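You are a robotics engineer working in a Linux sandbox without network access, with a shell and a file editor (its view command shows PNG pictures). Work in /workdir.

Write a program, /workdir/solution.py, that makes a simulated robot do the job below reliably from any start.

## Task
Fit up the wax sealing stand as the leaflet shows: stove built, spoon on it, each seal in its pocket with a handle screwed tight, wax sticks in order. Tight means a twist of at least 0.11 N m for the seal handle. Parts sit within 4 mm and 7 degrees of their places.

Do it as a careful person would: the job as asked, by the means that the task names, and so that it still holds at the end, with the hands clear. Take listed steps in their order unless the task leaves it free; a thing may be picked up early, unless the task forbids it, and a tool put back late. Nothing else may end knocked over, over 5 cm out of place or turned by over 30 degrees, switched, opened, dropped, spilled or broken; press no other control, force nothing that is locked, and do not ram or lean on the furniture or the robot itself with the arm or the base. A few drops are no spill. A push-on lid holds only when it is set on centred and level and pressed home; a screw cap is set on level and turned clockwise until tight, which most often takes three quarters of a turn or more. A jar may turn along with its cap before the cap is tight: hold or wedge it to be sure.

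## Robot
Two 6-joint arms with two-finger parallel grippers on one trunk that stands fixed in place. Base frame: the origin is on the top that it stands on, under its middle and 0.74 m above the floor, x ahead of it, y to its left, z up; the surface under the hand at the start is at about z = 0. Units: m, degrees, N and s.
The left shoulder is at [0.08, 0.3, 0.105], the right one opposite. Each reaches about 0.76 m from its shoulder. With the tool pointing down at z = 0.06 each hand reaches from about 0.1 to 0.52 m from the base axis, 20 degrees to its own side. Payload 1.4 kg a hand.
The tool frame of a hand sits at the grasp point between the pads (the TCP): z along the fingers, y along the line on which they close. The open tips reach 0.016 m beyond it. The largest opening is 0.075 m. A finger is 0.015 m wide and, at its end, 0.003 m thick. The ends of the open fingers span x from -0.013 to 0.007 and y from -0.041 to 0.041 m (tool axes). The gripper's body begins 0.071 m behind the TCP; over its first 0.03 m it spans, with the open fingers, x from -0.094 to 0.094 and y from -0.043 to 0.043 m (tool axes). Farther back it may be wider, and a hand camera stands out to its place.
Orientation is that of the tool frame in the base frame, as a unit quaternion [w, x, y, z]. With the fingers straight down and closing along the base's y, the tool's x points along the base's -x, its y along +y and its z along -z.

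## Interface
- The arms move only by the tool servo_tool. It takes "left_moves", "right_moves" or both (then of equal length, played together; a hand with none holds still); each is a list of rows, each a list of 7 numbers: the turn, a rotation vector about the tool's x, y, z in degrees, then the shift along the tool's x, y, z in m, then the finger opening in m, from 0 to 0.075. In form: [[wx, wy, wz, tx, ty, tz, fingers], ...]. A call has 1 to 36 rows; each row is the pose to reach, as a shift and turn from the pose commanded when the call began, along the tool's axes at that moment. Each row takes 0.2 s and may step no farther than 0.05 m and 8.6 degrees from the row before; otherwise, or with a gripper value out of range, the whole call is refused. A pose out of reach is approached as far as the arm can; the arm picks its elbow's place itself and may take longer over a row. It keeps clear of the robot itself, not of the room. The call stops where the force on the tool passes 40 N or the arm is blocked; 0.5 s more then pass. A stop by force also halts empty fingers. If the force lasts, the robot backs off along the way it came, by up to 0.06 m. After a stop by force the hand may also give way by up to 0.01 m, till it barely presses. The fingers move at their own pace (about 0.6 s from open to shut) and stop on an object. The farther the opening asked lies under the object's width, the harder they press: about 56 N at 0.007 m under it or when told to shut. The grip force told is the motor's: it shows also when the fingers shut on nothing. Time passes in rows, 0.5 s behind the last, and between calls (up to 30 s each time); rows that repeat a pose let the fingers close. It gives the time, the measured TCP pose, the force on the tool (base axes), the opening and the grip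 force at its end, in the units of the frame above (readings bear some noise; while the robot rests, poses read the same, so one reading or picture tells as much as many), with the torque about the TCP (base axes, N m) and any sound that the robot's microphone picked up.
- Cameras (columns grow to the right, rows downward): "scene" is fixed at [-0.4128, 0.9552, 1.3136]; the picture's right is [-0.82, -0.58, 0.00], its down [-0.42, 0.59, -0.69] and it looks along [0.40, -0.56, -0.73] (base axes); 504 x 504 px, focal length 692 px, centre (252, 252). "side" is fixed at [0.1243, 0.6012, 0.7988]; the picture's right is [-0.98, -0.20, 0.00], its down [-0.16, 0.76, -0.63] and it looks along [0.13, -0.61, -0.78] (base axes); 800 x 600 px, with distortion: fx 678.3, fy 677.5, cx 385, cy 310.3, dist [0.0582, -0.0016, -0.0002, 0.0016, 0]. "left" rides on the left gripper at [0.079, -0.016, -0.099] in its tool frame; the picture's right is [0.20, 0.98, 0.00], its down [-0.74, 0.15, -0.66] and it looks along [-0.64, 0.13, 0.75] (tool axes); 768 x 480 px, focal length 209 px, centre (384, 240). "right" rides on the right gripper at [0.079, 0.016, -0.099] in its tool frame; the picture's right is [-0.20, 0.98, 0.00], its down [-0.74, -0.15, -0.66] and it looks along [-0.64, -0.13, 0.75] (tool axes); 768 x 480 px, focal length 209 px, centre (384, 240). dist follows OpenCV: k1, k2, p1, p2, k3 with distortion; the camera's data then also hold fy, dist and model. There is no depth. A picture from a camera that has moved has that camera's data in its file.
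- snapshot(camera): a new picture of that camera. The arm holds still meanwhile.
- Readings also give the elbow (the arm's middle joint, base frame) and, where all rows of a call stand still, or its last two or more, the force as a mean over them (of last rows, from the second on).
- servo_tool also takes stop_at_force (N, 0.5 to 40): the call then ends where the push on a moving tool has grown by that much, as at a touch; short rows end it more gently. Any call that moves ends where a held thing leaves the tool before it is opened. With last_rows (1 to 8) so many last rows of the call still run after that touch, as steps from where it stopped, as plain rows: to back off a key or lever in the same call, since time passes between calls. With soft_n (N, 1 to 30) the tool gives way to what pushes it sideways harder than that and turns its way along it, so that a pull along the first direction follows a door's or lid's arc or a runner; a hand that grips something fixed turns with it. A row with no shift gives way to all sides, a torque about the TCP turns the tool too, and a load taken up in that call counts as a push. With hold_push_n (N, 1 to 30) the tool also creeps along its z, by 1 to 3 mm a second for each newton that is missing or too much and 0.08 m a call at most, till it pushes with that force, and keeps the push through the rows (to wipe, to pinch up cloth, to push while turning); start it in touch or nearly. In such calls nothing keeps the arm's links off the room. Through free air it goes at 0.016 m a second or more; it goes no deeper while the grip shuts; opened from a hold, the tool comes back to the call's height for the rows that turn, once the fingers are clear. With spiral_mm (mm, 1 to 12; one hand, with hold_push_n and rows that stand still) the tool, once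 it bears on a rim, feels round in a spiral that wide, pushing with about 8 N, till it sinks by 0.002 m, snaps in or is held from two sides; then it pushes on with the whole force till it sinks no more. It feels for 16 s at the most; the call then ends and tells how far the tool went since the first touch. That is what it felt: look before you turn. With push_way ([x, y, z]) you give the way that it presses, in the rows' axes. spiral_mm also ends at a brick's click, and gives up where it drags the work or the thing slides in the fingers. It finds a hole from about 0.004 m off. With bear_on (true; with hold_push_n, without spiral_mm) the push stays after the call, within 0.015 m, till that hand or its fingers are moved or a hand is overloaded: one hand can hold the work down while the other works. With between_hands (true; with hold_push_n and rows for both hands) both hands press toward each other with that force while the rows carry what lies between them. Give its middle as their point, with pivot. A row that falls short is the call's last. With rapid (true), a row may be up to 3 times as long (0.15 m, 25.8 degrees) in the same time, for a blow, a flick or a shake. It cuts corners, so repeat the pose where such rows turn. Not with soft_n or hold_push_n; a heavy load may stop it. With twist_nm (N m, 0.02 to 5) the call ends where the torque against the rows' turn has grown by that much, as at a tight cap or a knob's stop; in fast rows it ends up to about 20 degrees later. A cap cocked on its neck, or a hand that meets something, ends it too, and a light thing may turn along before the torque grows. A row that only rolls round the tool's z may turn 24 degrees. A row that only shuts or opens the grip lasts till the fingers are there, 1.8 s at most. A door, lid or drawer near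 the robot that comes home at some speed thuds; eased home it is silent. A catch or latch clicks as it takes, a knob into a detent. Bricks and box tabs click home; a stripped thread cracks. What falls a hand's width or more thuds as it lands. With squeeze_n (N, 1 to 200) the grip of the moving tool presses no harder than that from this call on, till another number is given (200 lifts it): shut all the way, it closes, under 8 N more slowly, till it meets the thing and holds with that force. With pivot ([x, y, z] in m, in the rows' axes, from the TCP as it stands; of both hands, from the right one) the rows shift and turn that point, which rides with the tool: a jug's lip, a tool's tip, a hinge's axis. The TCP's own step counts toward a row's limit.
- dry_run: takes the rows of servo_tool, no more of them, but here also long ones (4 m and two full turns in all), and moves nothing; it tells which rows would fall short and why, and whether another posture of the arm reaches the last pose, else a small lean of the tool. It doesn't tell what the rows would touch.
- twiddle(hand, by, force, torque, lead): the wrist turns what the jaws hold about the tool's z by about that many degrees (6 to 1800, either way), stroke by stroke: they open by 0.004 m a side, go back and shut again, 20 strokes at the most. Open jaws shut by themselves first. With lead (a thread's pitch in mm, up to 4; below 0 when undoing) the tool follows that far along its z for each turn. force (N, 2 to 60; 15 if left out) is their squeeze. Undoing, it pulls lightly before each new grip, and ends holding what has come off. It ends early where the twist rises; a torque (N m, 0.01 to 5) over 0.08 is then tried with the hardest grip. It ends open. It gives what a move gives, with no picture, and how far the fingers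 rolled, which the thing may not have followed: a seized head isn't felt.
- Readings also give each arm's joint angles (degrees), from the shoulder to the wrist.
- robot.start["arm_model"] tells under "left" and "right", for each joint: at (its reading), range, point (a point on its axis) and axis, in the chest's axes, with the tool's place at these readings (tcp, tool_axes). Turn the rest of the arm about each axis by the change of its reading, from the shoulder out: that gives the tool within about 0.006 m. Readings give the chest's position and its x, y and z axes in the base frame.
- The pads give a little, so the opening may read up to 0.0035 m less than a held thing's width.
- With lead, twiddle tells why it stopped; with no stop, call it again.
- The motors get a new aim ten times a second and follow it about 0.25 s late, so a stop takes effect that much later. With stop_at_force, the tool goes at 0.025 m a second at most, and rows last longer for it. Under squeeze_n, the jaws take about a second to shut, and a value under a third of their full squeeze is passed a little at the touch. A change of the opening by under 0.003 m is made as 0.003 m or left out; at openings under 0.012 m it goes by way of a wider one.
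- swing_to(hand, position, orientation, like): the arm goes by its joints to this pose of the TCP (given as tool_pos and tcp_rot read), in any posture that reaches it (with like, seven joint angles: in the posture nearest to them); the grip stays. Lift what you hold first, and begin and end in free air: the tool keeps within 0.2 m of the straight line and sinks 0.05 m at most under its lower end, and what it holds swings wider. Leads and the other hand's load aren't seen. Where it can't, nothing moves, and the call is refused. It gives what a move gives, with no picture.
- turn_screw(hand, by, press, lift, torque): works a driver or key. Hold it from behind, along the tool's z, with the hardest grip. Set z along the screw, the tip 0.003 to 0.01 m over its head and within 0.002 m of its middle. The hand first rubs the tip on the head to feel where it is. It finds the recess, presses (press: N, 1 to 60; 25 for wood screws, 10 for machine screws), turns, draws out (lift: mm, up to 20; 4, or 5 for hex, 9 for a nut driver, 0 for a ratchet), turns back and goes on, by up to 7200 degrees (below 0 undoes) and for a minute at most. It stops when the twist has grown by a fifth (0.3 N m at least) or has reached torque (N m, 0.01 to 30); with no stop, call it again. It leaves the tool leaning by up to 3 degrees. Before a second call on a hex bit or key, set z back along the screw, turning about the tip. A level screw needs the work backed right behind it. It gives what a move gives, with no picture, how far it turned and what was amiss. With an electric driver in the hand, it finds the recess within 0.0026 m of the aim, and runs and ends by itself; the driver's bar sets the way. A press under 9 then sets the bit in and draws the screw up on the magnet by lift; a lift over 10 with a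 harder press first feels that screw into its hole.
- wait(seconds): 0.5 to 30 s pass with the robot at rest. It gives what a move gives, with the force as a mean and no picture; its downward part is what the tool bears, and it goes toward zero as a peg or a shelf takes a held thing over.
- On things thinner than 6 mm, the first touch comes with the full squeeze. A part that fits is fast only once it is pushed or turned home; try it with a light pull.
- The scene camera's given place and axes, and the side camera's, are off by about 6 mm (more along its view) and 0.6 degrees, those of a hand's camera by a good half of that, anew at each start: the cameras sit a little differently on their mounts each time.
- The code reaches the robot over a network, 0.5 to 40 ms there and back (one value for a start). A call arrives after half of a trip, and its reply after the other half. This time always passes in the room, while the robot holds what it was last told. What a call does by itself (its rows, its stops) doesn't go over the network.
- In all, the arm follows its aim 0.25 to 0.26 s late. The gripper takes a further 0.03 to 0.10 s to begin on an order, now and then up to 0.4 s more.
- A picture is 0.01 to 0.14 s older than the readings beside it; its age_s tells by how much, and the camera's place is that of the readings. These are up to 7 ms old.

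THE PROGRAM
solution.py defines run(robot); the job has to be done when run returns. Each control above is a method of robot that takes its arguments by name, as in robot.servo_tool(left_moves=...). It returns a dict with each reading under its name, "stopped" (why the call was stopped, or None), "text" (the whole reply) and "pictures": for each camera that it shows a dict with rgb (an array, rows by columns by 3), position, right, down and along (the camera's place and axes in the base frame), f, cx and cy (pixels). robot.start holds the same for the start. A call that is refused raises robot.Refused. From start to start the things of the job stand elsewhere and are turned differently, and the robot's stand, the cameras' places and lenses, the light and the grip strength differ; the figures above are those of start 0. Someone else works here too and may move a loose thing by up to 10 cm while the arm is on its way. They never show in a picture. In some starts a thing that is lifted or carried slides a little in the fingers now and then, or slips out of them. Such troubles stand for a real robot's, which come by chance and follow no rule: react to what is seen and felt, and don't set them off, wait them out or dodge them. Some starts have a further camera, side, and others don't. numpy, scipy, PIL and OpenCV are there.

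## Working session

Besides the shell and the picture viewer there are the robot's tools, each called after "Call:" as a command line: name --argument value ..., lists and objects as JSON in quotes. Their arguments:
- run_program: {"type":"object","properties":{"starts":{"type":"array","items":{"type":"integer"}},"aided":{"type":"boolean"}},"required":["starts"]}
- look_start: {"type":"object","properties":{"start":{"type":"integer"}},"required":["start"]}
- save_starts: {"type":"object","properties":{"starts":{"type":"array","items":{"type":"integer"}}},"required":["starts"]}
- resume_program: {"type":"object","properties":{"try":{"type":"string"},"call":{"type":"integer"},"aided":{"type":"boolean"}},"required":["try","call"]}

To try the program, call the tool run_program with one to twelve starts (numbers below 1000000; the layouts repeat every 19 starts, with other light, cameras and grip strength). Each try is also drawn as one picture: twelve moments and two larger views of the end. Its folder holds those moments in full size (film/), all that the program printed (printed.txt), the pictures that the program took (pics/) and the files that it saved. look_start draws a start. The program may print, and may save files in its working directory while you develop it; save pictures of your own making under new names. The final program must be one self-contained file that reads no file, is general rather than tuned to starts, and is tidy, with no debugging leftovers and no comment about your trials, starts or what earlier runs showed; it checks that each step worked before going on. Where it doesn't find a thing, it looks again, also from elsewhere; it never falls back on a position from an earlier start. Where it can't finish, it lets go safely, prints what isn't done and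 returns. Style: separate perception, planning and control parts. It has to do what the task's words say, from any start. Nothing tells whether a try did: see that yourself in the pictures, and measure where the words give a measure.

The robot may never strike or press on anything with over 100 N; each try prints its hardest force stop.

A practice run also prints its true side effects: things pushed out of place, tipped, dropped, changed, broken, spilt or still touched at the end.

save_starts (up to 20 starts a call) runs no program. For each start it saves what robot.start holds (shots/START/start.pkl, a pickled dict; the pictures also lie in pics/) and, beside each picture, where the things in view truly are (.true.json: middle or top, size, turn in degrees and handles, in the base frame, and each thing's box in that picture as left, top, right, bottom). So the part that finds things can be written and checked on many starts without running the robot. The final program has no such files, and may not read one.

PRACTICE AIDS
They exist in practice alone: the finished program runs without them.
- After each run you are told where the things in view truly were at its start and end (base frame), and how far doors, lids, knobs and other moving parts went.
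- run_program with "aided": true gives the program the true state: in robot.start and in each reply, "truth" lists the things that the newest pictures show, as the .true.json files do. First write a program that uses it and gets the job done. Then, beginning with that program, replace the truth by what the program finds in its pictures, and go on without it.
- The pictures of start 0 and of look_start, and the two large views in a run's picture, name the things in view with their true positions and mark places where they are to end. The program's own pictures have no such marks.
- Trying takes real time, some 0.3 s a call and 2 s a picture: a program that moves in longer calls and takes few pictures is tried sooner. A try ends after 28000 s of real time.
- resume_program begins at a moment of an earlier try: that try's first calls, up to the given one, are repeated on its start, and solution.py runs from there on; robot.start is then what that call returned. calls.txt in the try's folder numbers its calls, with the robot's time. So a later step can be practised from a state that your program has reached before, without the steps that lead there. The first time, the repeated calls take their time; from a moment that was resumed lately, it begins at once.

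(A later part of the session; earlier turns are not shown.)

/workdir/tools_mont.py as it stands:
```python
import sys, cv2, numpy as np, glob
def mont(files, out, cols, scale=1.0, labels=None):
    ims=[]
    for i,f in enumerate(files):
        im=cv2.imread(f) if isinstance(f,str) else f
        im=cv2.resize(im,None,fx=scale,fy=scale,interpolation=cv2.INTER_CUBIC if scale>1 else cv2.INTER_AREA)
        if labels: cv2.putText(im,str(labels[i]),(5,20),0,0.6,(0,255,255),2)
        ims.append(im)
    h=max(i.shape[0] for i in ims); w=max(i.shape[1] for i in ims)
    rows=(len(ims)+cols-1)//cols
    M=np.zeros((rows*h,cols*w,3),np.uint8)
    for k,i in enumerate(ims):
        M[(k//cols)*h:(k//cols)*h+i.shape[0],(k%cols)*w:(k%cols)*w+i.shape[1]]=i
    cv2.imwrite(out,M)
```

View /workdir/tmp/m3.png

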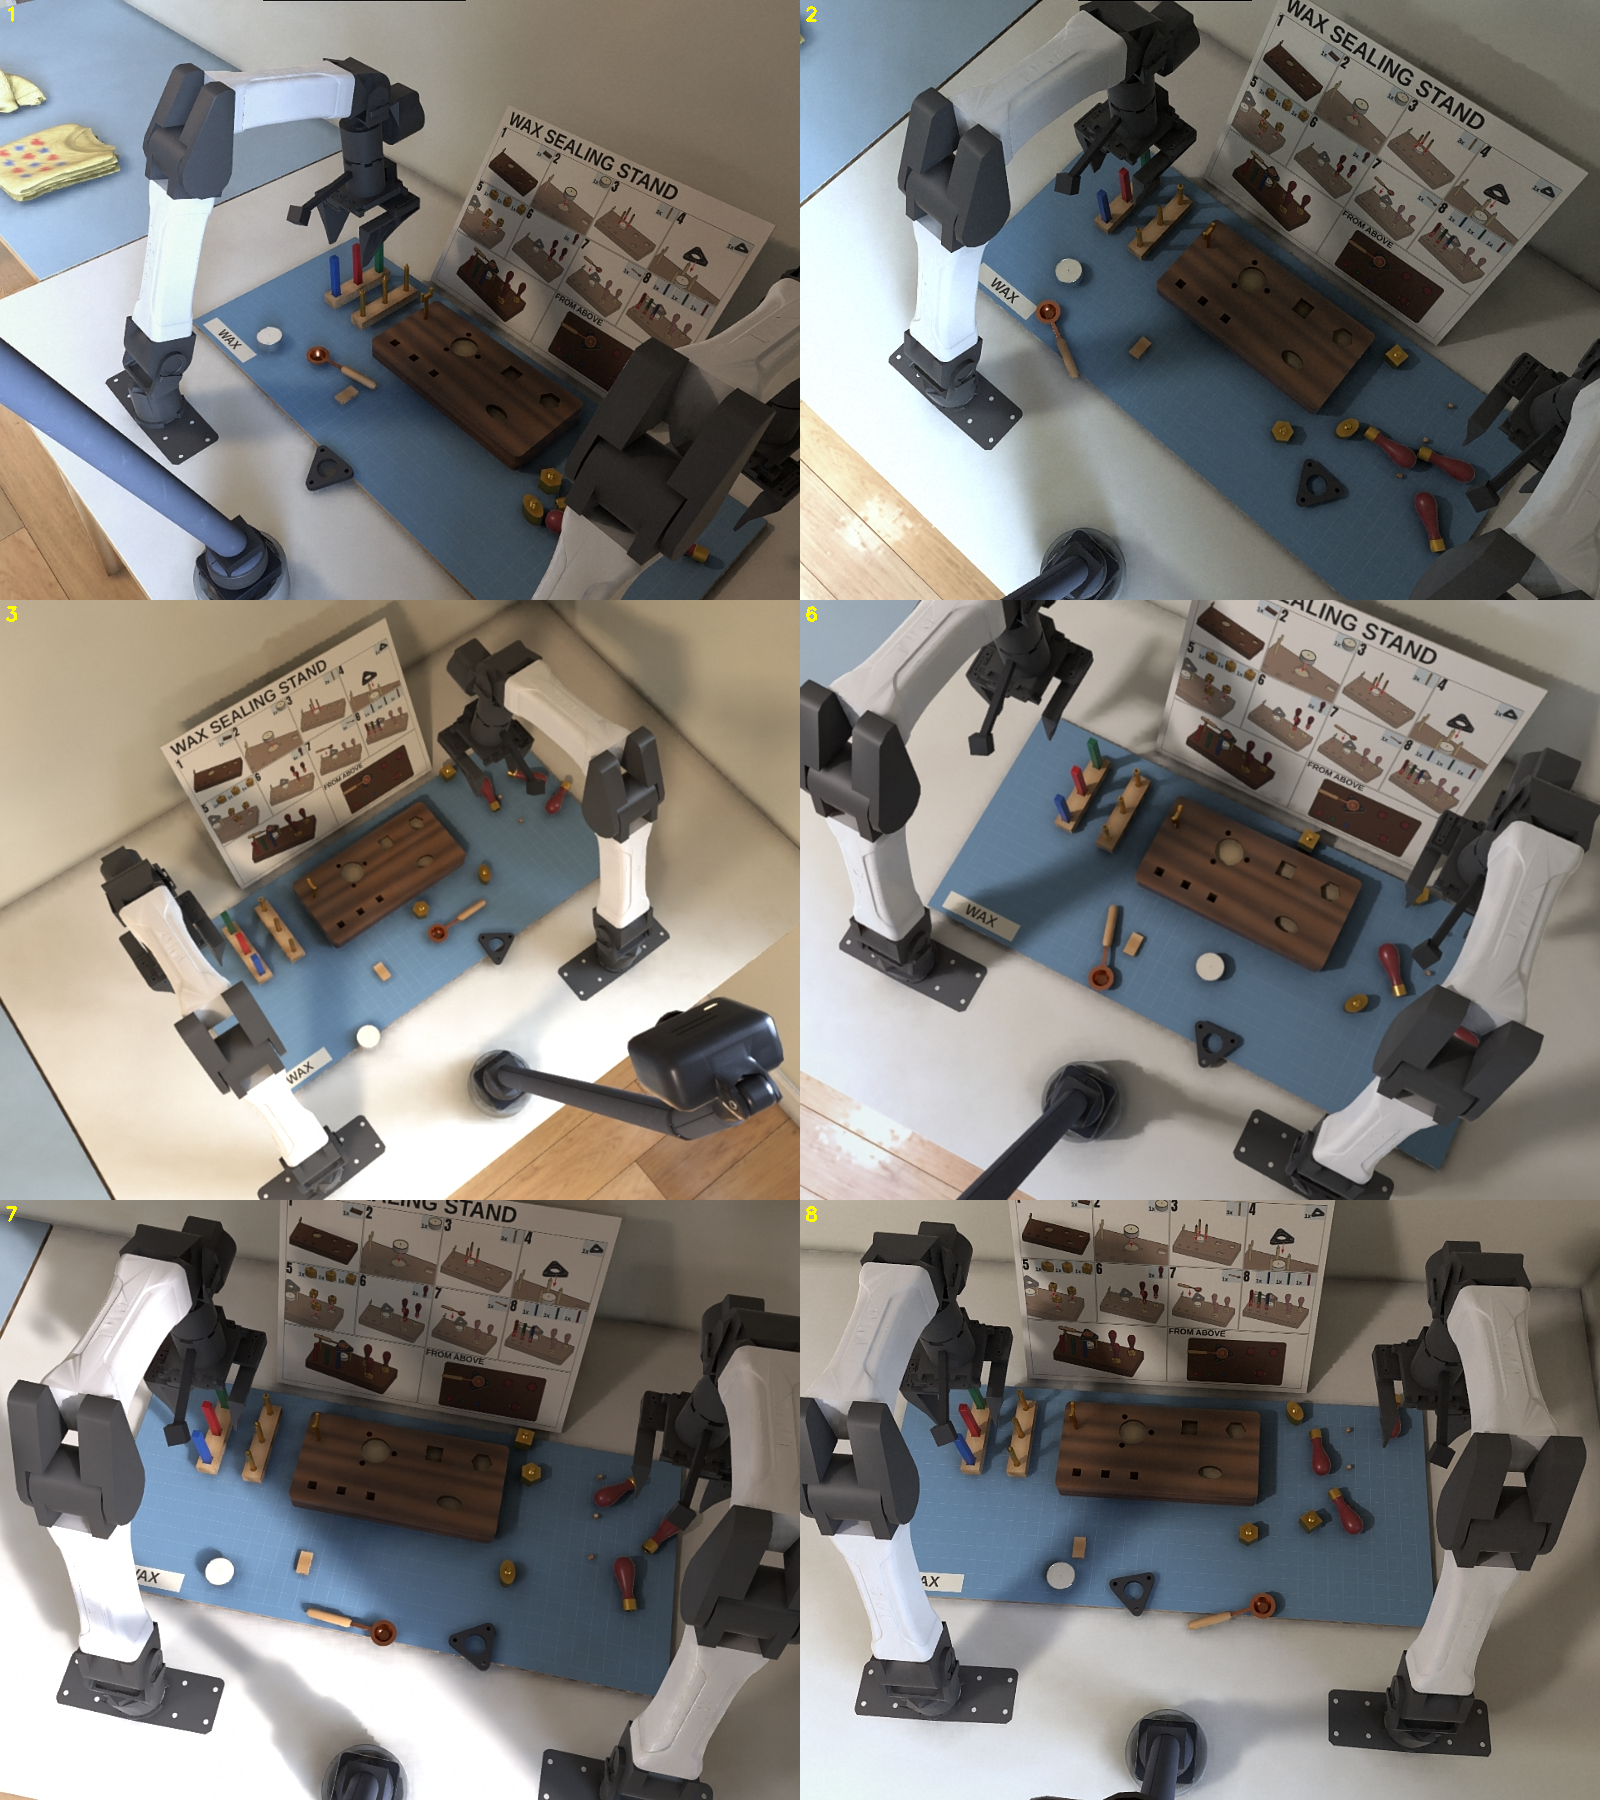

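Call:
look_start --start 13

```text
time_s: 0.0
left_tool_pos: [0.3973, 0.2941, 0.1176]
left_tcp_rot: [-0.002, -0.002, 1.0, -0.005]
left_force: [-0.1, -0.1, 0.9]
left_moment: [0.06, 0.01, 0.0]
left_opening: 0.0749
left_gripper_force: 0.2
left_joint angles: [0.6, 24.6, 0.0, 76.3, 79.3, 89.4, 0.8]
left_elbow: [0.19, 0.299, 0.345]
right_tool_pos: [0.3979, -0.2945, 0.1252]
right_tcp_rot: [-0.004, 0.003, 1.0, 0.004]
right_force: [0.0, -1.3, 0.1]
right_moment: [0.0, 0.01, 0.03]
right_opening: 0.0749
right_gripper_force: 0.0
right_joint angles: [0.5, 25.2, 0.0, 73.7, 81.5, 89.5, 0.8]
right_elbow: [0.1919, -0.299, 0.3442]
chest position: [0.0, 0.0, 0.1049]
chest axes: [[1.0, 0.0, 0.0], [0.0, 1.0, 0.0], [0.0, 0.0, 1.0]]
pictures: runs/002_start13/pics/000_scene.png, runs/002_start13/pics/000_right.png, runs/002_start13/pics/000_left.png, runs/002_start13/pics/000_side.png
```

View /workdir/runs/002_start13/pics/000_side.png

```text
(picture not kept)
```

```bash
cd /workdir; python3 -c "
import cv2
ims=[]
for s,(x0,y0,x1,y1) in [(2,(400,0,800,350)),(6,(350,0,760,270))]:
    im=cv2.imread(f'shots/{s}/pics/000_side.png')[y0:y1,x0:x1]
    cv2.imwrite(f'tmp/leaf{s}.png',cv2.resize(im,None,fx=3.5,fy=3.5,interpolation=cv2.INTER_CUBIC))
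"; ls runs runs/*
```

```text
runs:
002_start13

runs/002_start13:
pics
```

View /workdir/tmp/leaf6.png

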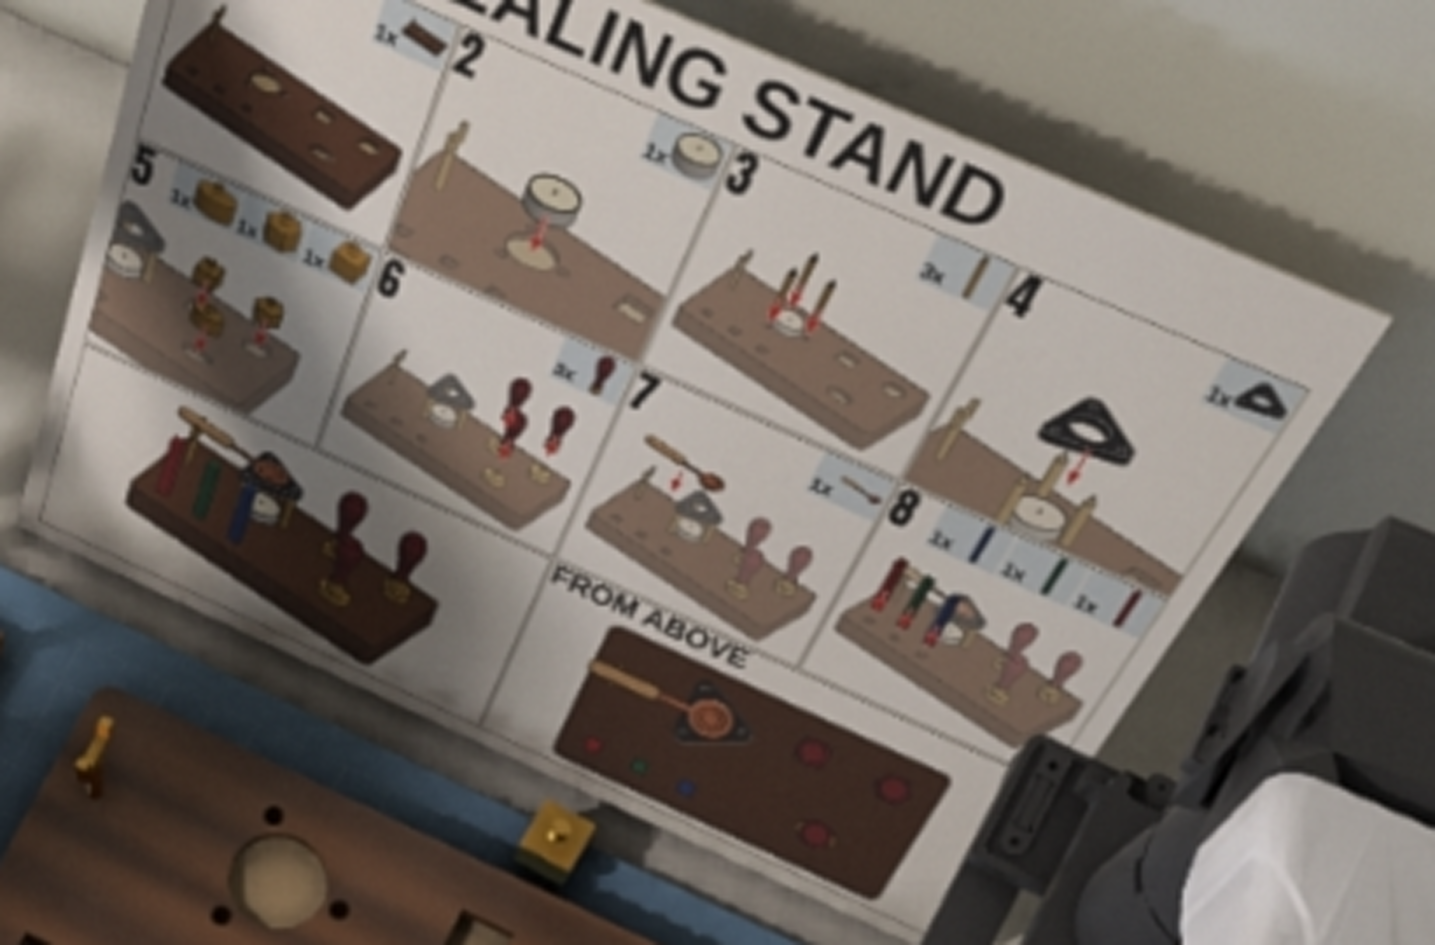

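```bash
cd /workdir; cat > tools_cam.py <<'E'
import numpy as np, cv2, json, pickle
def project(cam, P):
    P=np.atleast_2d(np.asarray(P,float))
    d=P-np.array(cam['position'])
    x=d@np.array(cam['right']); y=d@np.array(cam['down']); z=d@np.array(cam['along'])
    x=x/z;y=y/z
    if 'dist' in cam and cam['dist'] is not None:
        k1,k2,p1,p2,k3=cam['dist']; r2=x*x+y*y
        k=1+k1*r2+k2*r2**2+k3*r2**3
        x,y=x*k+2*p1*x*y+p2*(r2+2*x*x), y*k+p1*(r2+2*y*y)+2*p2*x*y
    return np.stack([cam['f']*x+cam['cx'], cam.get('fy',cam['f'])*y+cam['cy']],-1)
def ortho(cam, img, o, ex, ey, w, h):
    u,v=np.meshgrid(np.arange(w),np.arange(h))
    P=np.array(o)+u[...,None]*np.array(ex)+v[...,None]*np.array(ey)
    q=project(cam,P.reshape(-1,3)).reshape(h,w,2).astype(np.float32)
    return cv2.remap(img,q[...,0]-0.5,q[...,1]-0.5,cv2.INTER_CUBIC)
def truth(i):
    import glob
    T={}
    for f in glob.glob(f'/workdir/shots/{i}/pics/*.true.json'):
        for t in json.load(open(f))['things']:
            T[(t['name'],tuple(t['centre']))]=t
    return [T[k] for k in sorted(T)]
E
python3 - <<'E'
from tools_cam import *
from tools_mont import *
ims=[];lab=[]
for i in range(19):
    s=pickle.load(open(f'shots/{i}/start.pkl','rb'))
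    T=truth(i)
    legs=[t['centre'] for t in T if t['name']=='stove leg']
    sx,sy=min(l[0] for l in legs)+0.03, legs[0][1]-0.2
    print(i,sx,sy,[ (t['centre'],t['size']) for t in T if 'leaflet' in t['name']], [(k,v['f'],v['rgb'].shape,v.get('dist')) for k,v in s['pictures'].items()])
    c=s['pictures']['side']
    im=ortho(c,c['rgb'][...,::-1],[sx+0.3,sy+0.2,0.034],[0,-0.001,0],[-0.001,0,0],400,400)
    ims.append(im);lab.append(i)
mont(ims,'tmp/m4.png',5,1.0,lab)
E
```

```text
0 0.357 -0.010000000000000009 [] [('scene', 692.4, (504, 504, 3), None), ('right', 208.7, (480, 768, 3), None), ('left', 208.7, (480, 768, 3), None), ('side', 678.3, (600, 800, 3), array([ 0.0582, -0.0016, -0.0002,  0.0016,  0.    ]))]
1 0.40700000000000003 0.03999999999999998 [] [('scene', 674.5, (504, 504, 3), None), ('right', 208.7, (480, 768, 3), None), ('left', 208.7, (480, 768, 3), None), ('side', 752.7, (600, 800, 3), array([ 0.0582, -0.0016, -0.0002,  0.0016,  0.    ]))]
2 0.40700000000000003 0.03999999999999998 [] [('scene', 692.4, (504, 504, 3), None), ('right', 208.7, (480, 768, 3), None), ('left', 208.7, (480, 768, 3), None), ('side', 742.9, (600, 800, 3), array([ 0.0582, -0.0016, -0.0002,  0.0016,  0.    ]))]
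3 0.40700000000000003 -0.06 [] [('scene', 692.4, (504, 504, 3), None), ('right', 208.7, (480, 768, 3), None), ('left', 208.7, (480, 768, 3), None), ('side', 820.0, (600, 800, 3), array([ 0.0582, -0.0016, -0.0002,  0.0016,  0.    ]))]
4 0.40700000000000003 0.03999999999999998 [] [('scene', 449.5, (504, 504, 3), None), ('right', 208.7, (480, 768, 3), None), ('left', 208.7, (480, 768, 3), None), ('side', 820.0, (600, 800, 3), array([ 0.0582, -0.0016, -0.0002,  0.0016,  0.    ]))]
5 0.40700000000000003 -0.06 [] [('scene', 692.4, (504, 504, 3), None), ('right', 208.7, (480, 768, 3), None), ('left', 208.7, (480, 768, 3), None), ('side', 753.3, (600, 800, 3), array([ 0.0582, -0.0016, -0.0002,  0.0016,  0.    ]))]
6 0.357 -0.06 [] [('scene', 692.4, (504, 504, 3), None), ('right', 208.7, (480, 768, 3), None), ('left', 208.7, (480, 768, 3), None), ('side', 779.4, (600, 800, 3), array([ 0.0582, -0.0016, -0.0002,  0.0016,  0.    ]))]
7 0.40700000000000003 0.03999999999999998 [] [('scene', 622.1, (504, 504, 3), None), ('right', 208.7, (480, 768, 3), None), ('left', 208.7, (480, 768, 3), None), ('side', 789.3, (600, 800, 3), array([ 0.0582, -0.0016, -0.0002,  0.0016,  0.    ]))]
8 0.40700000000000003 0.03999999999999998 [] [('scene', 597.4, (504, 504, 3), None), ('right', 208.7, (480, 768, 3), None), ('left', 208.7, (480, 768, 3), None), ('side', 777.2, (600, 800, 3), array([ 0.0582, -0.0016, -0.0002,  0.0016,  0.    ]))]
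9 0.357 -0.010000000000000009 [] [('scene', 692.4, (504, 504, 3), None), ('right', 208.7, (480, 768, 3), None), ('left', 208.7, (480, 768, 3), None), ('side', 688.3, (600, 800, 3), array([ 0.0582, -0.0016, -0.0002,  0.0016,  0.    ]))]
10 0.40700000000000003 -0.010000000000000009 [] [('scene', 692.4, (504, 504, 3), None), ('right', 208.7, (480, 768, 3), None), ('left', 208.7, (480, 768, 3), None), ('side', 721.8, (600, 800, 3), array([ 0.0582, -0.0016, -0.0002,  0.0016,  0.    ]))]
11 0.40700000000000003 -0.010000000000000009 [] [('scene', 692.4, (504, 504, 3), None), ('right', 208.7, (480, 768, 3), None), ('left', 208.7, (480, 768, 3), None), ('side', 820.0, (600, 800, 3), array([ 0.0582, -0.0016, -0.0002,  0.0016,  0.    ]))]
12 0.357 -0.11000000000000001 [] [('scene', 608.7, (504, 504, 3), None), ('right', 208.7, (480, 768, 3), None), ('left', 208.7, (480, 768, 3), None), ('side', 793.1, (600, 800, 3), array([ 0.0582, -0.0016, -0.0002,  0.0016,  0.    ]))]
13 0.357 -0.06 [([0.578, -0.111, 0.133], [0.42, 0.193, 0.265])] [('scene', 579.3, (504, 504, 3), None), ('right', 208.7, (480, 768, 3), None), ('left', 208.7, (480, 768, 3), None), ('side', 737.5, (600, 800, 3), array([ 0.0582, -0.0016, -0.0002,  0.0016,  0.    ]))]
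14 0.40700000000000003 -0.06 [] [('scene', 554.7, (504, 504, 3), None), ('right', 208.7, (480, 768, 3), None), ('left', 208.7, (480, 768, 3), None), ('side', 738.9, (600, 800, 3), array([ 0.0582, -0.0016, -0.0002,  0.0016,  0.    ]))]
15 0.40700000000000003 -0.06 [] [('scene', 585.1, (504, 504, 3), None), ('right', 208.7, (480, 768, 3), None), ('left', 208.7, (480, 768, 3), None), ('side', 820.0, (600, 800, 3), array([ 0.0582, -0.0016, -0.0002,  0.0016,  0.    ]))]
16 0.357 -0.010000000000000009 [] [('scene', 587.1, (504, 504, 3), None), ('right', 208.7, (480, 768, 3), None), ('left', 208.7, (480, 768, 3), None), ('side', 820.0, (600, 800, 3), array([ 0.0582, -0.0016, -0.0002,  0.0016,  0.    ]))]
17 0.357 -0.010000000000000009 [] [('scene', 692.4, (504, 504, 3), None), ('right', 208.7, (480, 768, 3), None), ('left', 208.7, (480, 768, 3), None), ('side', 820.0, (600, 800, 3), array([ 0.0582, -0.0016, -0.0002,  0.0016,  0.    ]))]
18 0.40700000000000003 0.03999999999999998 [] [('scene', 692.4, (504, 504, 3), None), ('right', 208.7, (480, 768, 3), None), ('left', 208.7, (480, 768, 3), None), ('side', 675.5, (600, 800, 3), array([ 0.0582, -0.0016, -0.0002,  0.0016,  0.    ]))]
```

View /workdir/tmp/m4.png

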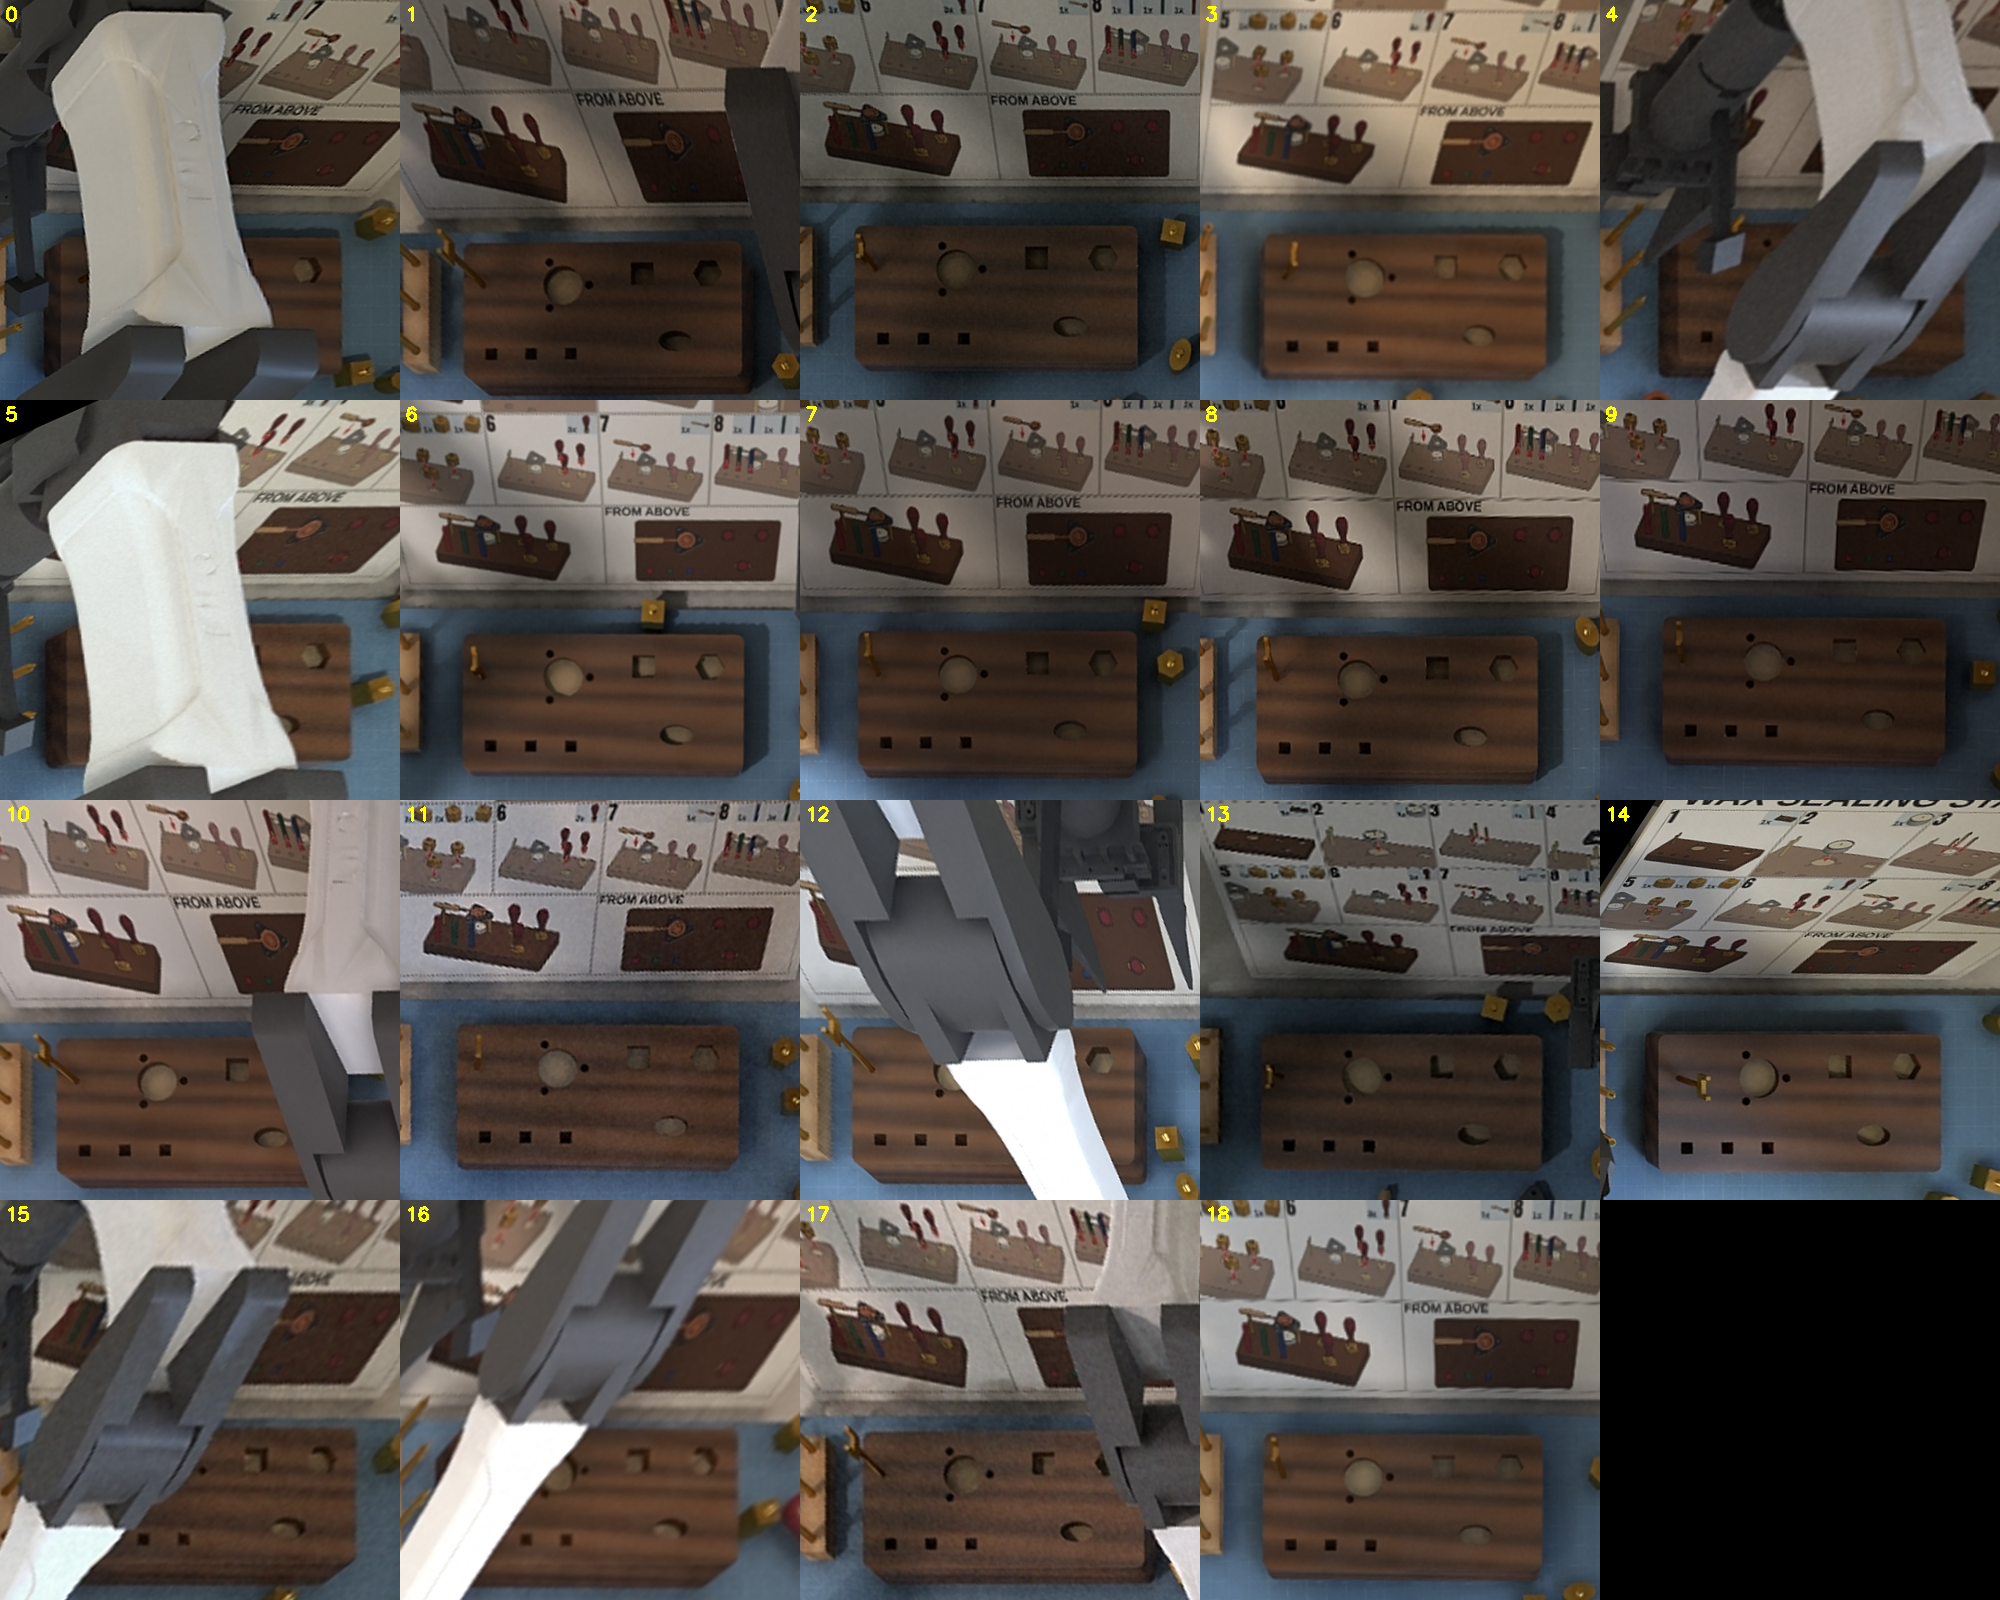

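```bash
cd /workdir
cat > kin.py <<'E'
import numpy as np, pickle
from scipy.spatial.transform import Rotation as Rot
def rotv(v): return Rot.from_rotvec(v).as_matrix()
class Kin:
    def __init__(s, model, chest=(0,0,0.1049)):
        idx=[0,1,3,4,5,6]
        s.at=np.radians(np.array(model['at'])[idx]); s.rng=np.radians(np.array(model['range'])[idx])
        s.pt=np.array(model['point'])[idx]+chest; ax=np.array(model['axis'])[idx]; s.ax=ax/np.linalg.norm(ax,axis=1)[:,None]
        s.T0=np.eye(4); s.T0[:3,3]=np.array(model['tcp'])+chest
        s.T0[:3,:3]=Rot.from_matrix(np.array(model['tool_axes']).T).as_matrix()
    def fk(s,q,jac=False):
        R=np.eye(3);t=np.zeros(3);A=[];P=[]
        for i in range(6):
            A.append(R@s.ax[i]);P.append(R@s.pt[i]+t)
            Ri=rotv(s.ax[i]*(q[i]-s.at[i])); t=t+R@(s.pt[i]-Ri@s.pt[i]); R=R@Ri
        T=np.eye(4);T[:3,:3]=R@s.T0[:3,:3];T[:3,3]=R@s.T0[:3,3]+t
        if not jac: return T
        A=np.array(A);P=np.array(P)
        return T,np.vstack([np.cross(A,T[:3,3]-P).T,A.T]),P
    def ik(s,T,q0=None,clip=False):
        q=(s.at if q0 is None else q0).copy()
        for it in range(60):
            F,J,_=s.fk(q,True)
            e=np.r_[T[:3,3]-F[:3,3],Rot.from_matrix(T[:3,:3]@F[:3,:3].T).as_rotvec()]
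            if np.abs(e).max()<1e-5: break
            d=np.linalg.solve(J.T@J+1e-5*np.eye(6),J.T@e); d*=min(1,0.4/np.abs(d).max()); q=q+d
        return q,np.abs(e).max()<1e-4 and (q>s.rng[:,0]).all() and (q<s.rng[:,1]).all()
def pose(p,yaw=0,pitch=0,lean=0):
    T=np.eye(4);T[:3,3]=p
    T[:3,:3]=rotv([0,0,np.radians(yaw)])@rotv([np.radians(lean),0,0])@rotv([0,-np.radians(pitch),0])@np.diag([-1.,1,-1]);return T
E
python3 - <<'E'
from kin import *
s=pickle.load(open('shots/0/start.pkl','rb'))
for h in ['left','right']:
    K=Kin(s['arm_model'][h]); print(K.fk(K.at).round(4))
K=Kin(s['arm_model']['right'])
print(np.array(s['arm_model']['right']['tool_axes']), Rot.from_quat(s['right_tcp_rot'],scalar_first=True).as_matrix().round(4))
for z in [0.02,0.05,0.08,0.1,0.13,0.16]:
  for pitch in [-30,-15,0,5,10,20,30]:
    out=[]
    for roll in [0,45,70,90,110]:
        best=None
        for r in np.arange(0.25,0.7,0.005):
            T=pose([0.06+r,-0.3,z],0,pitch); T[:3,:3]=T[:3,:3]@rotv([0,0,np.radians(roll)])
            q,ok=K.ik(T)
            if ok: best=r
            elif best: break
        out.append(round(float(best or 0),3))
    print(z,pitch,out)
E
```

```text
[[-0.9999 -0.0052  0.0089  0.3968]
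 [-0.0053  0.9999 -0.0137  0.2939]
 [-0.0088 -0.0137 -0.9999  0.1212]
 [ 0.      0.      0.      1.    ]]
[[-0.9999  0.0055 -0.0102  0.3981]
 [ 0.0054  0.9999  0.0105 -0.2949]
 [ 0.0102  0.0105 -0.9999  0.1248]
 [ 0.      0.      0.      1.    ]]
[[-0.9999  0.0054  0.0102]
 [ 0.0055  0.9999  0.0105]
 [-0.0102  0.0105 -0.9999]] [[-0.9999  0.006  -0.01  ]
 [ 0.0059  0.9999  0.01  ]
 [ 0.01    0.01   -0.9999]]
0.02 -30 [0.29, 0.295, 0.3, 0.305, 0.31]
0.02 -15 [0.38, 0.39, 0.405, 0.415, 0.425]
0.02 0 [0.465, 0.475, 0.49, 0.505, 0.52]
0.02 5 [0.485, 0.5, 0.515, 0.53, 0.545]
0.02 10 [0.505, 0.52, 0.535, 0.55, 0.565]
0.02 20 [0.55, 0.565, 0.58, 0.595, 0.61]
0.02 30 [0.595, 0.605, 0.625, 0.635, 0.65]
0.05 -30 [0.26, 0.26, 0.26, 0.26, 0.26]
0.05 -15 [0.36, 0.365, 0.375, 0.385, 0.4]
0.05 0 [0.45, 0.46, 0.475, 0.49, 0.505]
0.05 5 [0.475, 0.485, 0.5, 0.515, 0.535]
0.05 10 [0.495, 0.51, 0.525, 0.54, 0.555]
0.05 20 [0.54, 0.555, 0.57, 0.585, 0.6]
0.05 30 [0.585, 0.6, 0.615, 0.63, 0.645]
0.08 -30 [0.0, 0.0, 0.0, 0.0, 0.0]
0.08 -15 [0.325, 0.33, 0.34, 0.35, 0.36]
0.08 0 [0.425, 0.44, 0.455, 0.47, 0.485]
0.08 5 [0.455, 0.47, 0.485, 0.5, 0.515]
0.08 10 [0.48, 0.495, 0.51, 0.53, 0.545]
0.08 20 [0.525, 0.54, 0.555, 0.575, 0.59]
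0.08 30 [0.575, 0.585, 0.605, 0.62, 0.635]
0.1 -30 [0.0, 0.0, 0.0, 0.0, 0.0]
0.1 -15 [0.295, 0.3, 0.305, 0.31, 0.32]
0.1 0 [0.41, 0.42, 0.435, 0.45, 0.465]
0.1 5 [0.44, 0.455, 0.47, 0.485, 0.505]
0.1 10 [0.47, 0.485, 0.5, 0.515, 0.535]
0.1 20 [0.52, 0.53, 0.55, 0.565, 0.58]
0.1 30 [0.565, 0.575, 0.595, 0.61, 0.625]
0.13 -30 [0.0, 0.0, 0.0, 0.0, 0.0]
0.13 -15 [0.0, 0.0, 0.0, 0.0, 0.0]
0.13 0 [0.375, 0.385, 0.4, 0.415, 0.43]
0.13 5 [0.415, 0.425, 0.445, 0.46, 0.475]
0.13 10 [0.445, 0.46, 0.48, 0.495, 0.51]
0.13 20 [0.5, 0.515, 0.53, 0.55, 0.565]
0.13 30 [0.55, 0.56, 0.58, 0.595, 0.615]
0.16 -30 [0.0, 0.0, 0.0, 0.0, 0.0]
0.16 -15 [0.0, 0.0, 0.0, 0.0, 0.0]
0.16 0 [0.32, 0.335, 0.35, 0.365, 0.38]
0.16 5 [0.375, 0.385, 0.405, 0.42, 0.44]
0.16 10 [0.415, 0.43, 0.45, 0.465, 0.485]
0.16 20 [0.48, 0.495, 0.515, 0.53, 0.55]
0.16 30 [0.53, 0.545, 0.56, 0.58, 0.6]
```

```bash
cd /workdir; cat > solution.py <<'E'
import numpy as np, pickle, time, os, sys
from scipy.spatial.transform import Rotation as Rot
def rotv(v): return Rot.from_rotvec(v).as_matrix()
def pose(p,yaw=0,pitch=0,lean=0):
    T=np.eye(4);T[:3,3]=p
    T[:3,:3]=rotv([0,0,np.radians(yaw)])@rotv([np.radians(lean),0,0])@rotv([0,-np.radians(pitch),0])@np.diag([-1.,1,-1]);return T
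def meas(r,h):
    T=np.eye(4);T[:3,3]=r[h+'_tool_pos'];T[:3,:3]=Rot.from_quat(r[h+'_tcp_rot'],scalar_first=True).as_matrix();return T
def run(robot):
    print(os.getcwd(), os.listdir('.'), os.path.exists('/workdir/kin.py'), sys.path, os.cpu_count())
    print([m for m in dir(robot) if not m.startswith('_')])
    cmd={h:meas(robot.start,h) for h in ('left','right')}
    log=[]
    def go(h,T,op=0.075,hold=0):
        D=np.linalg.inv(cmd[h])@T; w=Rot.from_matrix(D[:3,:3]).as_rotvec(degrees=True)
        n=int(max(2,np.ceil(np.linalg.norm(D[:3,3])/0.025),np.ceil(np.linalg.norm(w)/6)))
        rows=[[*(w*k/n),*(D[:3,3]*k/n),op] for k in range(1,n+1)]; rows+= [rows[-1]]*hold
        t=time.time()
        r=robot.servo_tool(**{h+'_moves':[[float(x) for x in row] for row in rows]}); cmd[h]=T
        M=meas(r,h); E=np.linalg.inv(T)@M
        print(h,'err mm',((M[:3,3]-T[:3,3])*1e3).round(1),'deg',Rot.from_matrix(E[:3,:3]).as_rotvec(degrees=True).round(2),r['stopped'],list(r['pictures']),round(time.time()-t,2),r[h+'_force'])
        return r
    def snap(h):
        t=time.time(); r=robot.snapshot(camera=h); log.append((h,r)); print('snap',round(time.time()-t,2),list(r.keys()) if len(log)==1 else '')
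    r=go('left',pose([0.38,0.29,0.17],0,10)); print(r['text'])
    snap('left'); print(log[-1][1]['text'])
    for p,yaw,pitch in [([0.36,0.12,0.16],-30,5),([0.36,0.02,0.14],-40,10),([0.38,0.05,0.10],-30,0),([0.33,0.05,0.12],-10,0),([0.25,0.1,0.12],-45,-10),([0.2,0.07,0.08],-55,-10),([0.25,0.2,0.15],-20,-10),([0.30,0.3,0.08],0,0),([0.3,0.3,0.17],0,0)]:
        go('left',pose(p,yaw,pitch)); snap('left')
    for p,yaw,pitch in [([0.36,-0.12,0.16],30,5),([0.37,-0.07,0.09],30,0),([0.38,-0.03,0.14],40,10),([0.33,-0.2,0.08],20,-10),([0.42,-0.3,0.08],0,0),([0.3,-0.37,0.08],-15,-10),([0.2,-0.3,0.15],0,-10),([0.18,-0.12,0.08],55,-10),([0.3,-0.3,0.17],0,0)]:
        go('right',pose(p,yaw,pitch)); snap('right')
    pickle.dump(log,open('log.pkl','wb'))
E
```

```text
(no output)
```

Call:
run_program --starts '[0]' --aided true

```text
start 0: the program ran to its end; ended at 33 s after 38 calls; force stops 0; side effects: none; picture: runs/003_start0/film.png
truly, at the start (base frame, m): tea light middle [0.249, 0.32, 0.016], turned -78.0 degrees; stove leg middle [0.327, 0.19, 0.044], turned -90.0 degrees; stove leg middle [0.372, 0.19, 0.044], turned -90.0 degrees; stove leg middle [0.417, 0.19, 0.044], turned -90.0 degrees; stove plate middle [0.158, 0.071, 0.013], turned -123.0 degrees; melting spoon middle [0.125, -0.116, 0.011], turned -111.0 degrees; square seal middle [0.294, -0.182, 0.023], turned 8.0 degrees; hexagon seal middle [0.448, -0.206, 0.023], turned 130.0 degrees; oval seal middle [0.285, -0.228, 0.023], turned 86.0 degrees; sealing wax stick middle [0.372, 0.255, 0.054], turned -90.0 degrees; sealing wax stick middle [0.417, 0.255, 0.054], turned -90.0 degrees; sealing wax stick middle [0.327, 0.255, 0.054], turned -90.0 degrees; seal handle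 middle [0.424, -0.344, 0.02], turned 30.0 degrees; seal handle middle [0.47, -0.294, 0.016], turned -48.0 degrees; seal handle middle [0.265, -0.371, 0.02], turned -54.0 degrees; sealing stand middle [0.357, -0.01, 0.051], turned -90.0 degrees
truly, at the end (base frame, m): tea light middle [0.219, 0.236, 0.016], turned -71.0 degrees; stove leg middle [0.327, 0.19, 0.044], turned -90.0 degrees; stove leg middle [0.372, 0.19, 0.044], turned -90.0 degrees; stove leg middle [0.417, 0.19, 0.044], turned -90.0 degrees; stove plate middle [0.158, 0.071, 0.013], turned -123.0 degrees; melting spoon middle [0.125, -0.116, 0.011], turned -111.0 degrees; square seal middle [0.294, -0.182, 0.023], turned 8.0 degrees; hexagon seal middle [0.448, -0.206, 0.023], turned 130.0 degrees; oval seal middle [0.285, -0.228, 0.023], turned 86.0 degrees; sealing wax stick middle [0.372, 0.255, 0.054], turned -90.0 degrees; sealing wax stick middle [0.417, 0.255, 0.054], turned -90.0 degrees; sealing wax stick middle [0.327, 0.255, 0.054], turned -91.0 degrees; seal handle middle [0.424, -0.344, 0.02], turned 30.0 degrees; seal handle middle [0.47, -0.294, 0.016], turned -48.0 degrees; seal handle middle [0.265, -0.371, 0.02], turned -54.0 degrees; sealing stand middle [0.357, -0.01, 0.051], turned -90.0 degrees
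0.2908, 0.168]
left_tcp_rot: [0.08, 0.003, 0.997, -0.005]
left_force: [1.2, 0.0, 1.8]
left_moment: [0.0, -0.01, -0.05]
left_opening: 0.0749
left_gripper_force: 0.0
left_joint angles: [1.3, 13.3, 0.0, 79.0, 78.6, 89.5, 1.0]
left_elbow: [0.1411, 0.298, 0.3621]
right_tool_pos: [0.3981, -0.2949, 0.1249]
right_tcp_rot: [-0.005, 0.003, 1.0, 0.005]
right_force: [-0.3, -0.5, -0.4]
right_moment: [-0.01, 0.01, 0.0]
right_opening: 0.0749
right_gripper_force: 0.1
right_joint angles: [0.5, 25.4, 0.0, 73.5, 81.6, 89.4, 0.8]
right_elbow: [0.193, -0.299, 0.3441]
left joints allow a turn about the tool's z of: [120.0, -120.0]
chest position: [0.0, -0.0003, 0.1049]
chest axes: [[1.0, 0.0, 0.0], [0.0, 1.0, 0.0], [0.0, 0.0, 1.0]]
snap 1.64 ['stopped', 'text', 'taken', 'truth', 'pictures']
taken
left err mm [ 1.   0.4 -0.7] deg [ 0.32 -1.26 -0.55] None [] 1.93 [-1.9, 1.0, -1.4]
snap 1.53 
left err mm [-5.8  5.3  2.9] deg [0.56 1.02 0.46] None [] 1.55 [-1.8, 1.9, -0.7]
snap 1.44 
left err mm [-0.1  0.2  3.7] deg [ 0.09 -0.97  1.1 ] None [] 1.06 [-1.9, 2.2, -1.7]
snap 1.88 
left err mm [ 2.4  2.  -5.7] deg [-0.69  1.33  2.06] None [] 1.44 [1.2, -1.9, 0.8]
snap 1.6 
left err mm [ 4.1 -3.6 -4.2] deg [-0.28 -0.   -2.04] None [] 1.73 [1.8, -1.5, 0.6]
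snap 1.63 
left err mm [2.1 4.9 1.4] deg [-0.39  1.72  0.21] None [] 1.28 [0.4, -1.2, -0.1]
snap 1.48 
left err mm [ -0.9  -3.7 -12.2] deg [-1.12  1.02  1.68] None [] 1.87 [0.6, 0.5, -0.1]
snap 1.72 
left err mm [-3.9 -8.5 -1.1] deg [-0.11  1.15  0.8 ] None [] 1.78 [2.0, -0.2, 0.2]
snap 1.53 
left err mm [  5.1  -7.9 -12.8] deg [-0.11 -0.69  1.15] None [] 2.94 [0.1, -0.3, -0.4]
snap 1.6 
right err mm [-2.2  0.2  1.6] deg [-0.8  -0.91 -0.26] None [] 2.85 [-2.4, 0.2, -0.7]
snap 1.82 
right err mm [-4.9 -6.5  3.3] deg [-0.29  0.63 -0.6 ] None [] 1.35 [-2.0, -1.8, -1.2]
snap 1.56 
right err mm [0.9 1.1 5.4] deg [-0.26 -1.38  1.4 ] None [] 1.13 [-2.6, -2.8, -1.4]
snap 1.97 
right err mm [-0.8  2.5 -3.7] deg [-0.07  1.53  0.2 ] None [] 2.42 [2.3, 1.0, -0.2]
snap 1.58 
right err mm [-6.9  1.1  2.2] deg [ 0.11  0.34 -0.23] None [] 1.59 [-2.2, -0.6, -0.7]
snap 1.8 
right err mm [ 6.9  0.2 -3.8] deg [ 0.12 -0.06  0.36] None [] 1.94 [1.7, -1.0, 0.2]
snap 1.45 
right err mm [13.7 -5.8 -6.7] deg [-0.16 -0.94  0.56] None [] 1.32 [1.2, -0.4, 1.3]
snap 1.39 
right err mm [  3.3 -11.6  -4.8] deg [-0.74  0.98  2.32] None [] 2.05 [-1.0, -0.7, -0.7]
snap 2.12 
right err mm [ 5.1 -6.2 -7.7] deg [ 0.69 -1.15  0.23] None [] 2.15 [-1.0, -0.8, -1.0]
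snap 1.55
```

```bash
cd /workdir; ls runs/003_start0 runs/003_start0/pics | head -40; head -c 2500 runs/003_start0/printed.txt; head -5 runs/003_start0/calls.txt | cut -c1-400
```

```text
runs/003_start0:
calls.txt
film
film.png
log.pkl
pics
printed.txt
solution.py

runs/003_start0/pics:
000_left.json
000_left.png
000_right.json
000_right.png
000_scene.json
000_scene.png
000_side.json
000_side.png
002_left.json
002_left.png
004_left.json
004_left.png
006_left.json
006_left.png
009_left.json
009_left.png
011_left.json
011_left.png
013_left.json
013_left.png
015_left.json
015_left.png
018_left.json
018_left.png
020_left.json
020_left.png
022_left.json
022_left.png
025_right.json
025_right.png
['Refused', 'start']
left err mm [ 2.5  0.8 -2. ] deg [0.6  0.82 0.29] None [] 1.04 [1.2, 0.0, 1.8]
time_s: 1.2
left_tool_pos: [0.3825, 0.2908, 0.168]
left_tcp_rot: [0.08, 0.003, 0.997, -0.005]
left_force: [1.2, 0.0, 1.8]
left_moment: [0.0, -0.01, -0.05]
left_opening: 0.0749
left_gripper_force: 0.0
left_joint angles: [1.3, 13.3, 0.0, 79.0, 78.6, 89.5, 1.0]
left_elbow: [0.1411, 0.298, 0.3621]
right_tool_pos: [0.3981, -0.2949, 0.1249]
right_tcp_rot: [-0.005, 0.003, 1.0, 0.005]
right_force: [-0.3, -0.5, -0.4]
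right_moment: [-0.01, 0.01, 0.0]
right_opening: 0.0749
right_gripper_force: 0.1
right_joint angles: [0.5, 25.4, 0.0, 73.5, 81.6, 89.4, 0.8]
right_elbow: [0.193, -0.299, 0.3441]
left joints allow a turn about the tool's z of: [120.0, -120.0]
chest position: [0.0, -0.0003, 0.1049]
chest axes: [[1.0, 0.0, 0.0], [0.0, 1.0, 0.0], [0.0, 0.0, 1.0]]
snap 1.64 ['stopped', 'text', 'taken', 'truth', 'pictures']
taken
left err mm [ 1.   0.4 -0.7] deg [ 0.32 -1.26 -0.55] None [] 1.93 [-1.9, 1.0, -1.4]
snap 1.53 
left err mm [-5.8  5.3  2.9] deg [0.56 1.02 0.46] None [] 1.55 [-1.8, 1.9, -0.7]
snap 1.44 
left err mm [-0.1  0.2  3.7] deg [ 0.09 -0.97  1.1 ] None [] 1.06 [-1.9, 2.2, -1.7]
snap 1.88 
left err mm [ 2.4  2.  -5.7] deg [-0.69  1.33  2.06] None [] 1.44 [1.2, -1.9, 0.8]
snap 1.6 
left err mm [ 4.1 -3.6 -4.2] deg [-0.28 -0.   -2.04] None [] 1.73 [1.8, -1.5, 0.6]
snap 1.63 
left err mm [2.1 4.9 1.4] deg [-0.39  1.72  0.21] None [] 1.28 [0.4, -1.2, -0.1]
snap 1.48 
left err mm [ -0.9  -3.7 -12.2] deg [-1.12  1.02  1.68] None [] 1.87 [0.6, 0.5, -0.1]
snap 1.72 
left err mm [-3.9 -8.5 -1.1] deg [-0.11  1.15  0.8 ] None [] 1.78 [2.0, -0.2, 0.2]
snap 1.53 
left err mm [  5.1  -7.9 -12.8] deg [-0.11 -0.69  1.15] None [] 2.94 [0.1, -0.3, -0.4]
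snap 1.6 
right err mm [-2.2  0.2  1.6] deg [-0.8  -0.91 -0.26] None [] 2.85 [-2.4, 0.2, -0.7]
snap 1.82 
right err mm [-4.9 -6.5  3.3] deg [-0.29  0.63 -0.6 ] None [] 1.35 [-2.0, -1.8, -1.2]
snap 1.56 
right err mm [0.9 1.1 5.4] deg [-0.26 -1.38  1.4 ] None [] 1.13 [-1 1.2 s servo_tool
2 1.2 s snapshot
3 3.1 s servo_tool
4 3.2 s snapshot
5 4.7 s servo_tool
```

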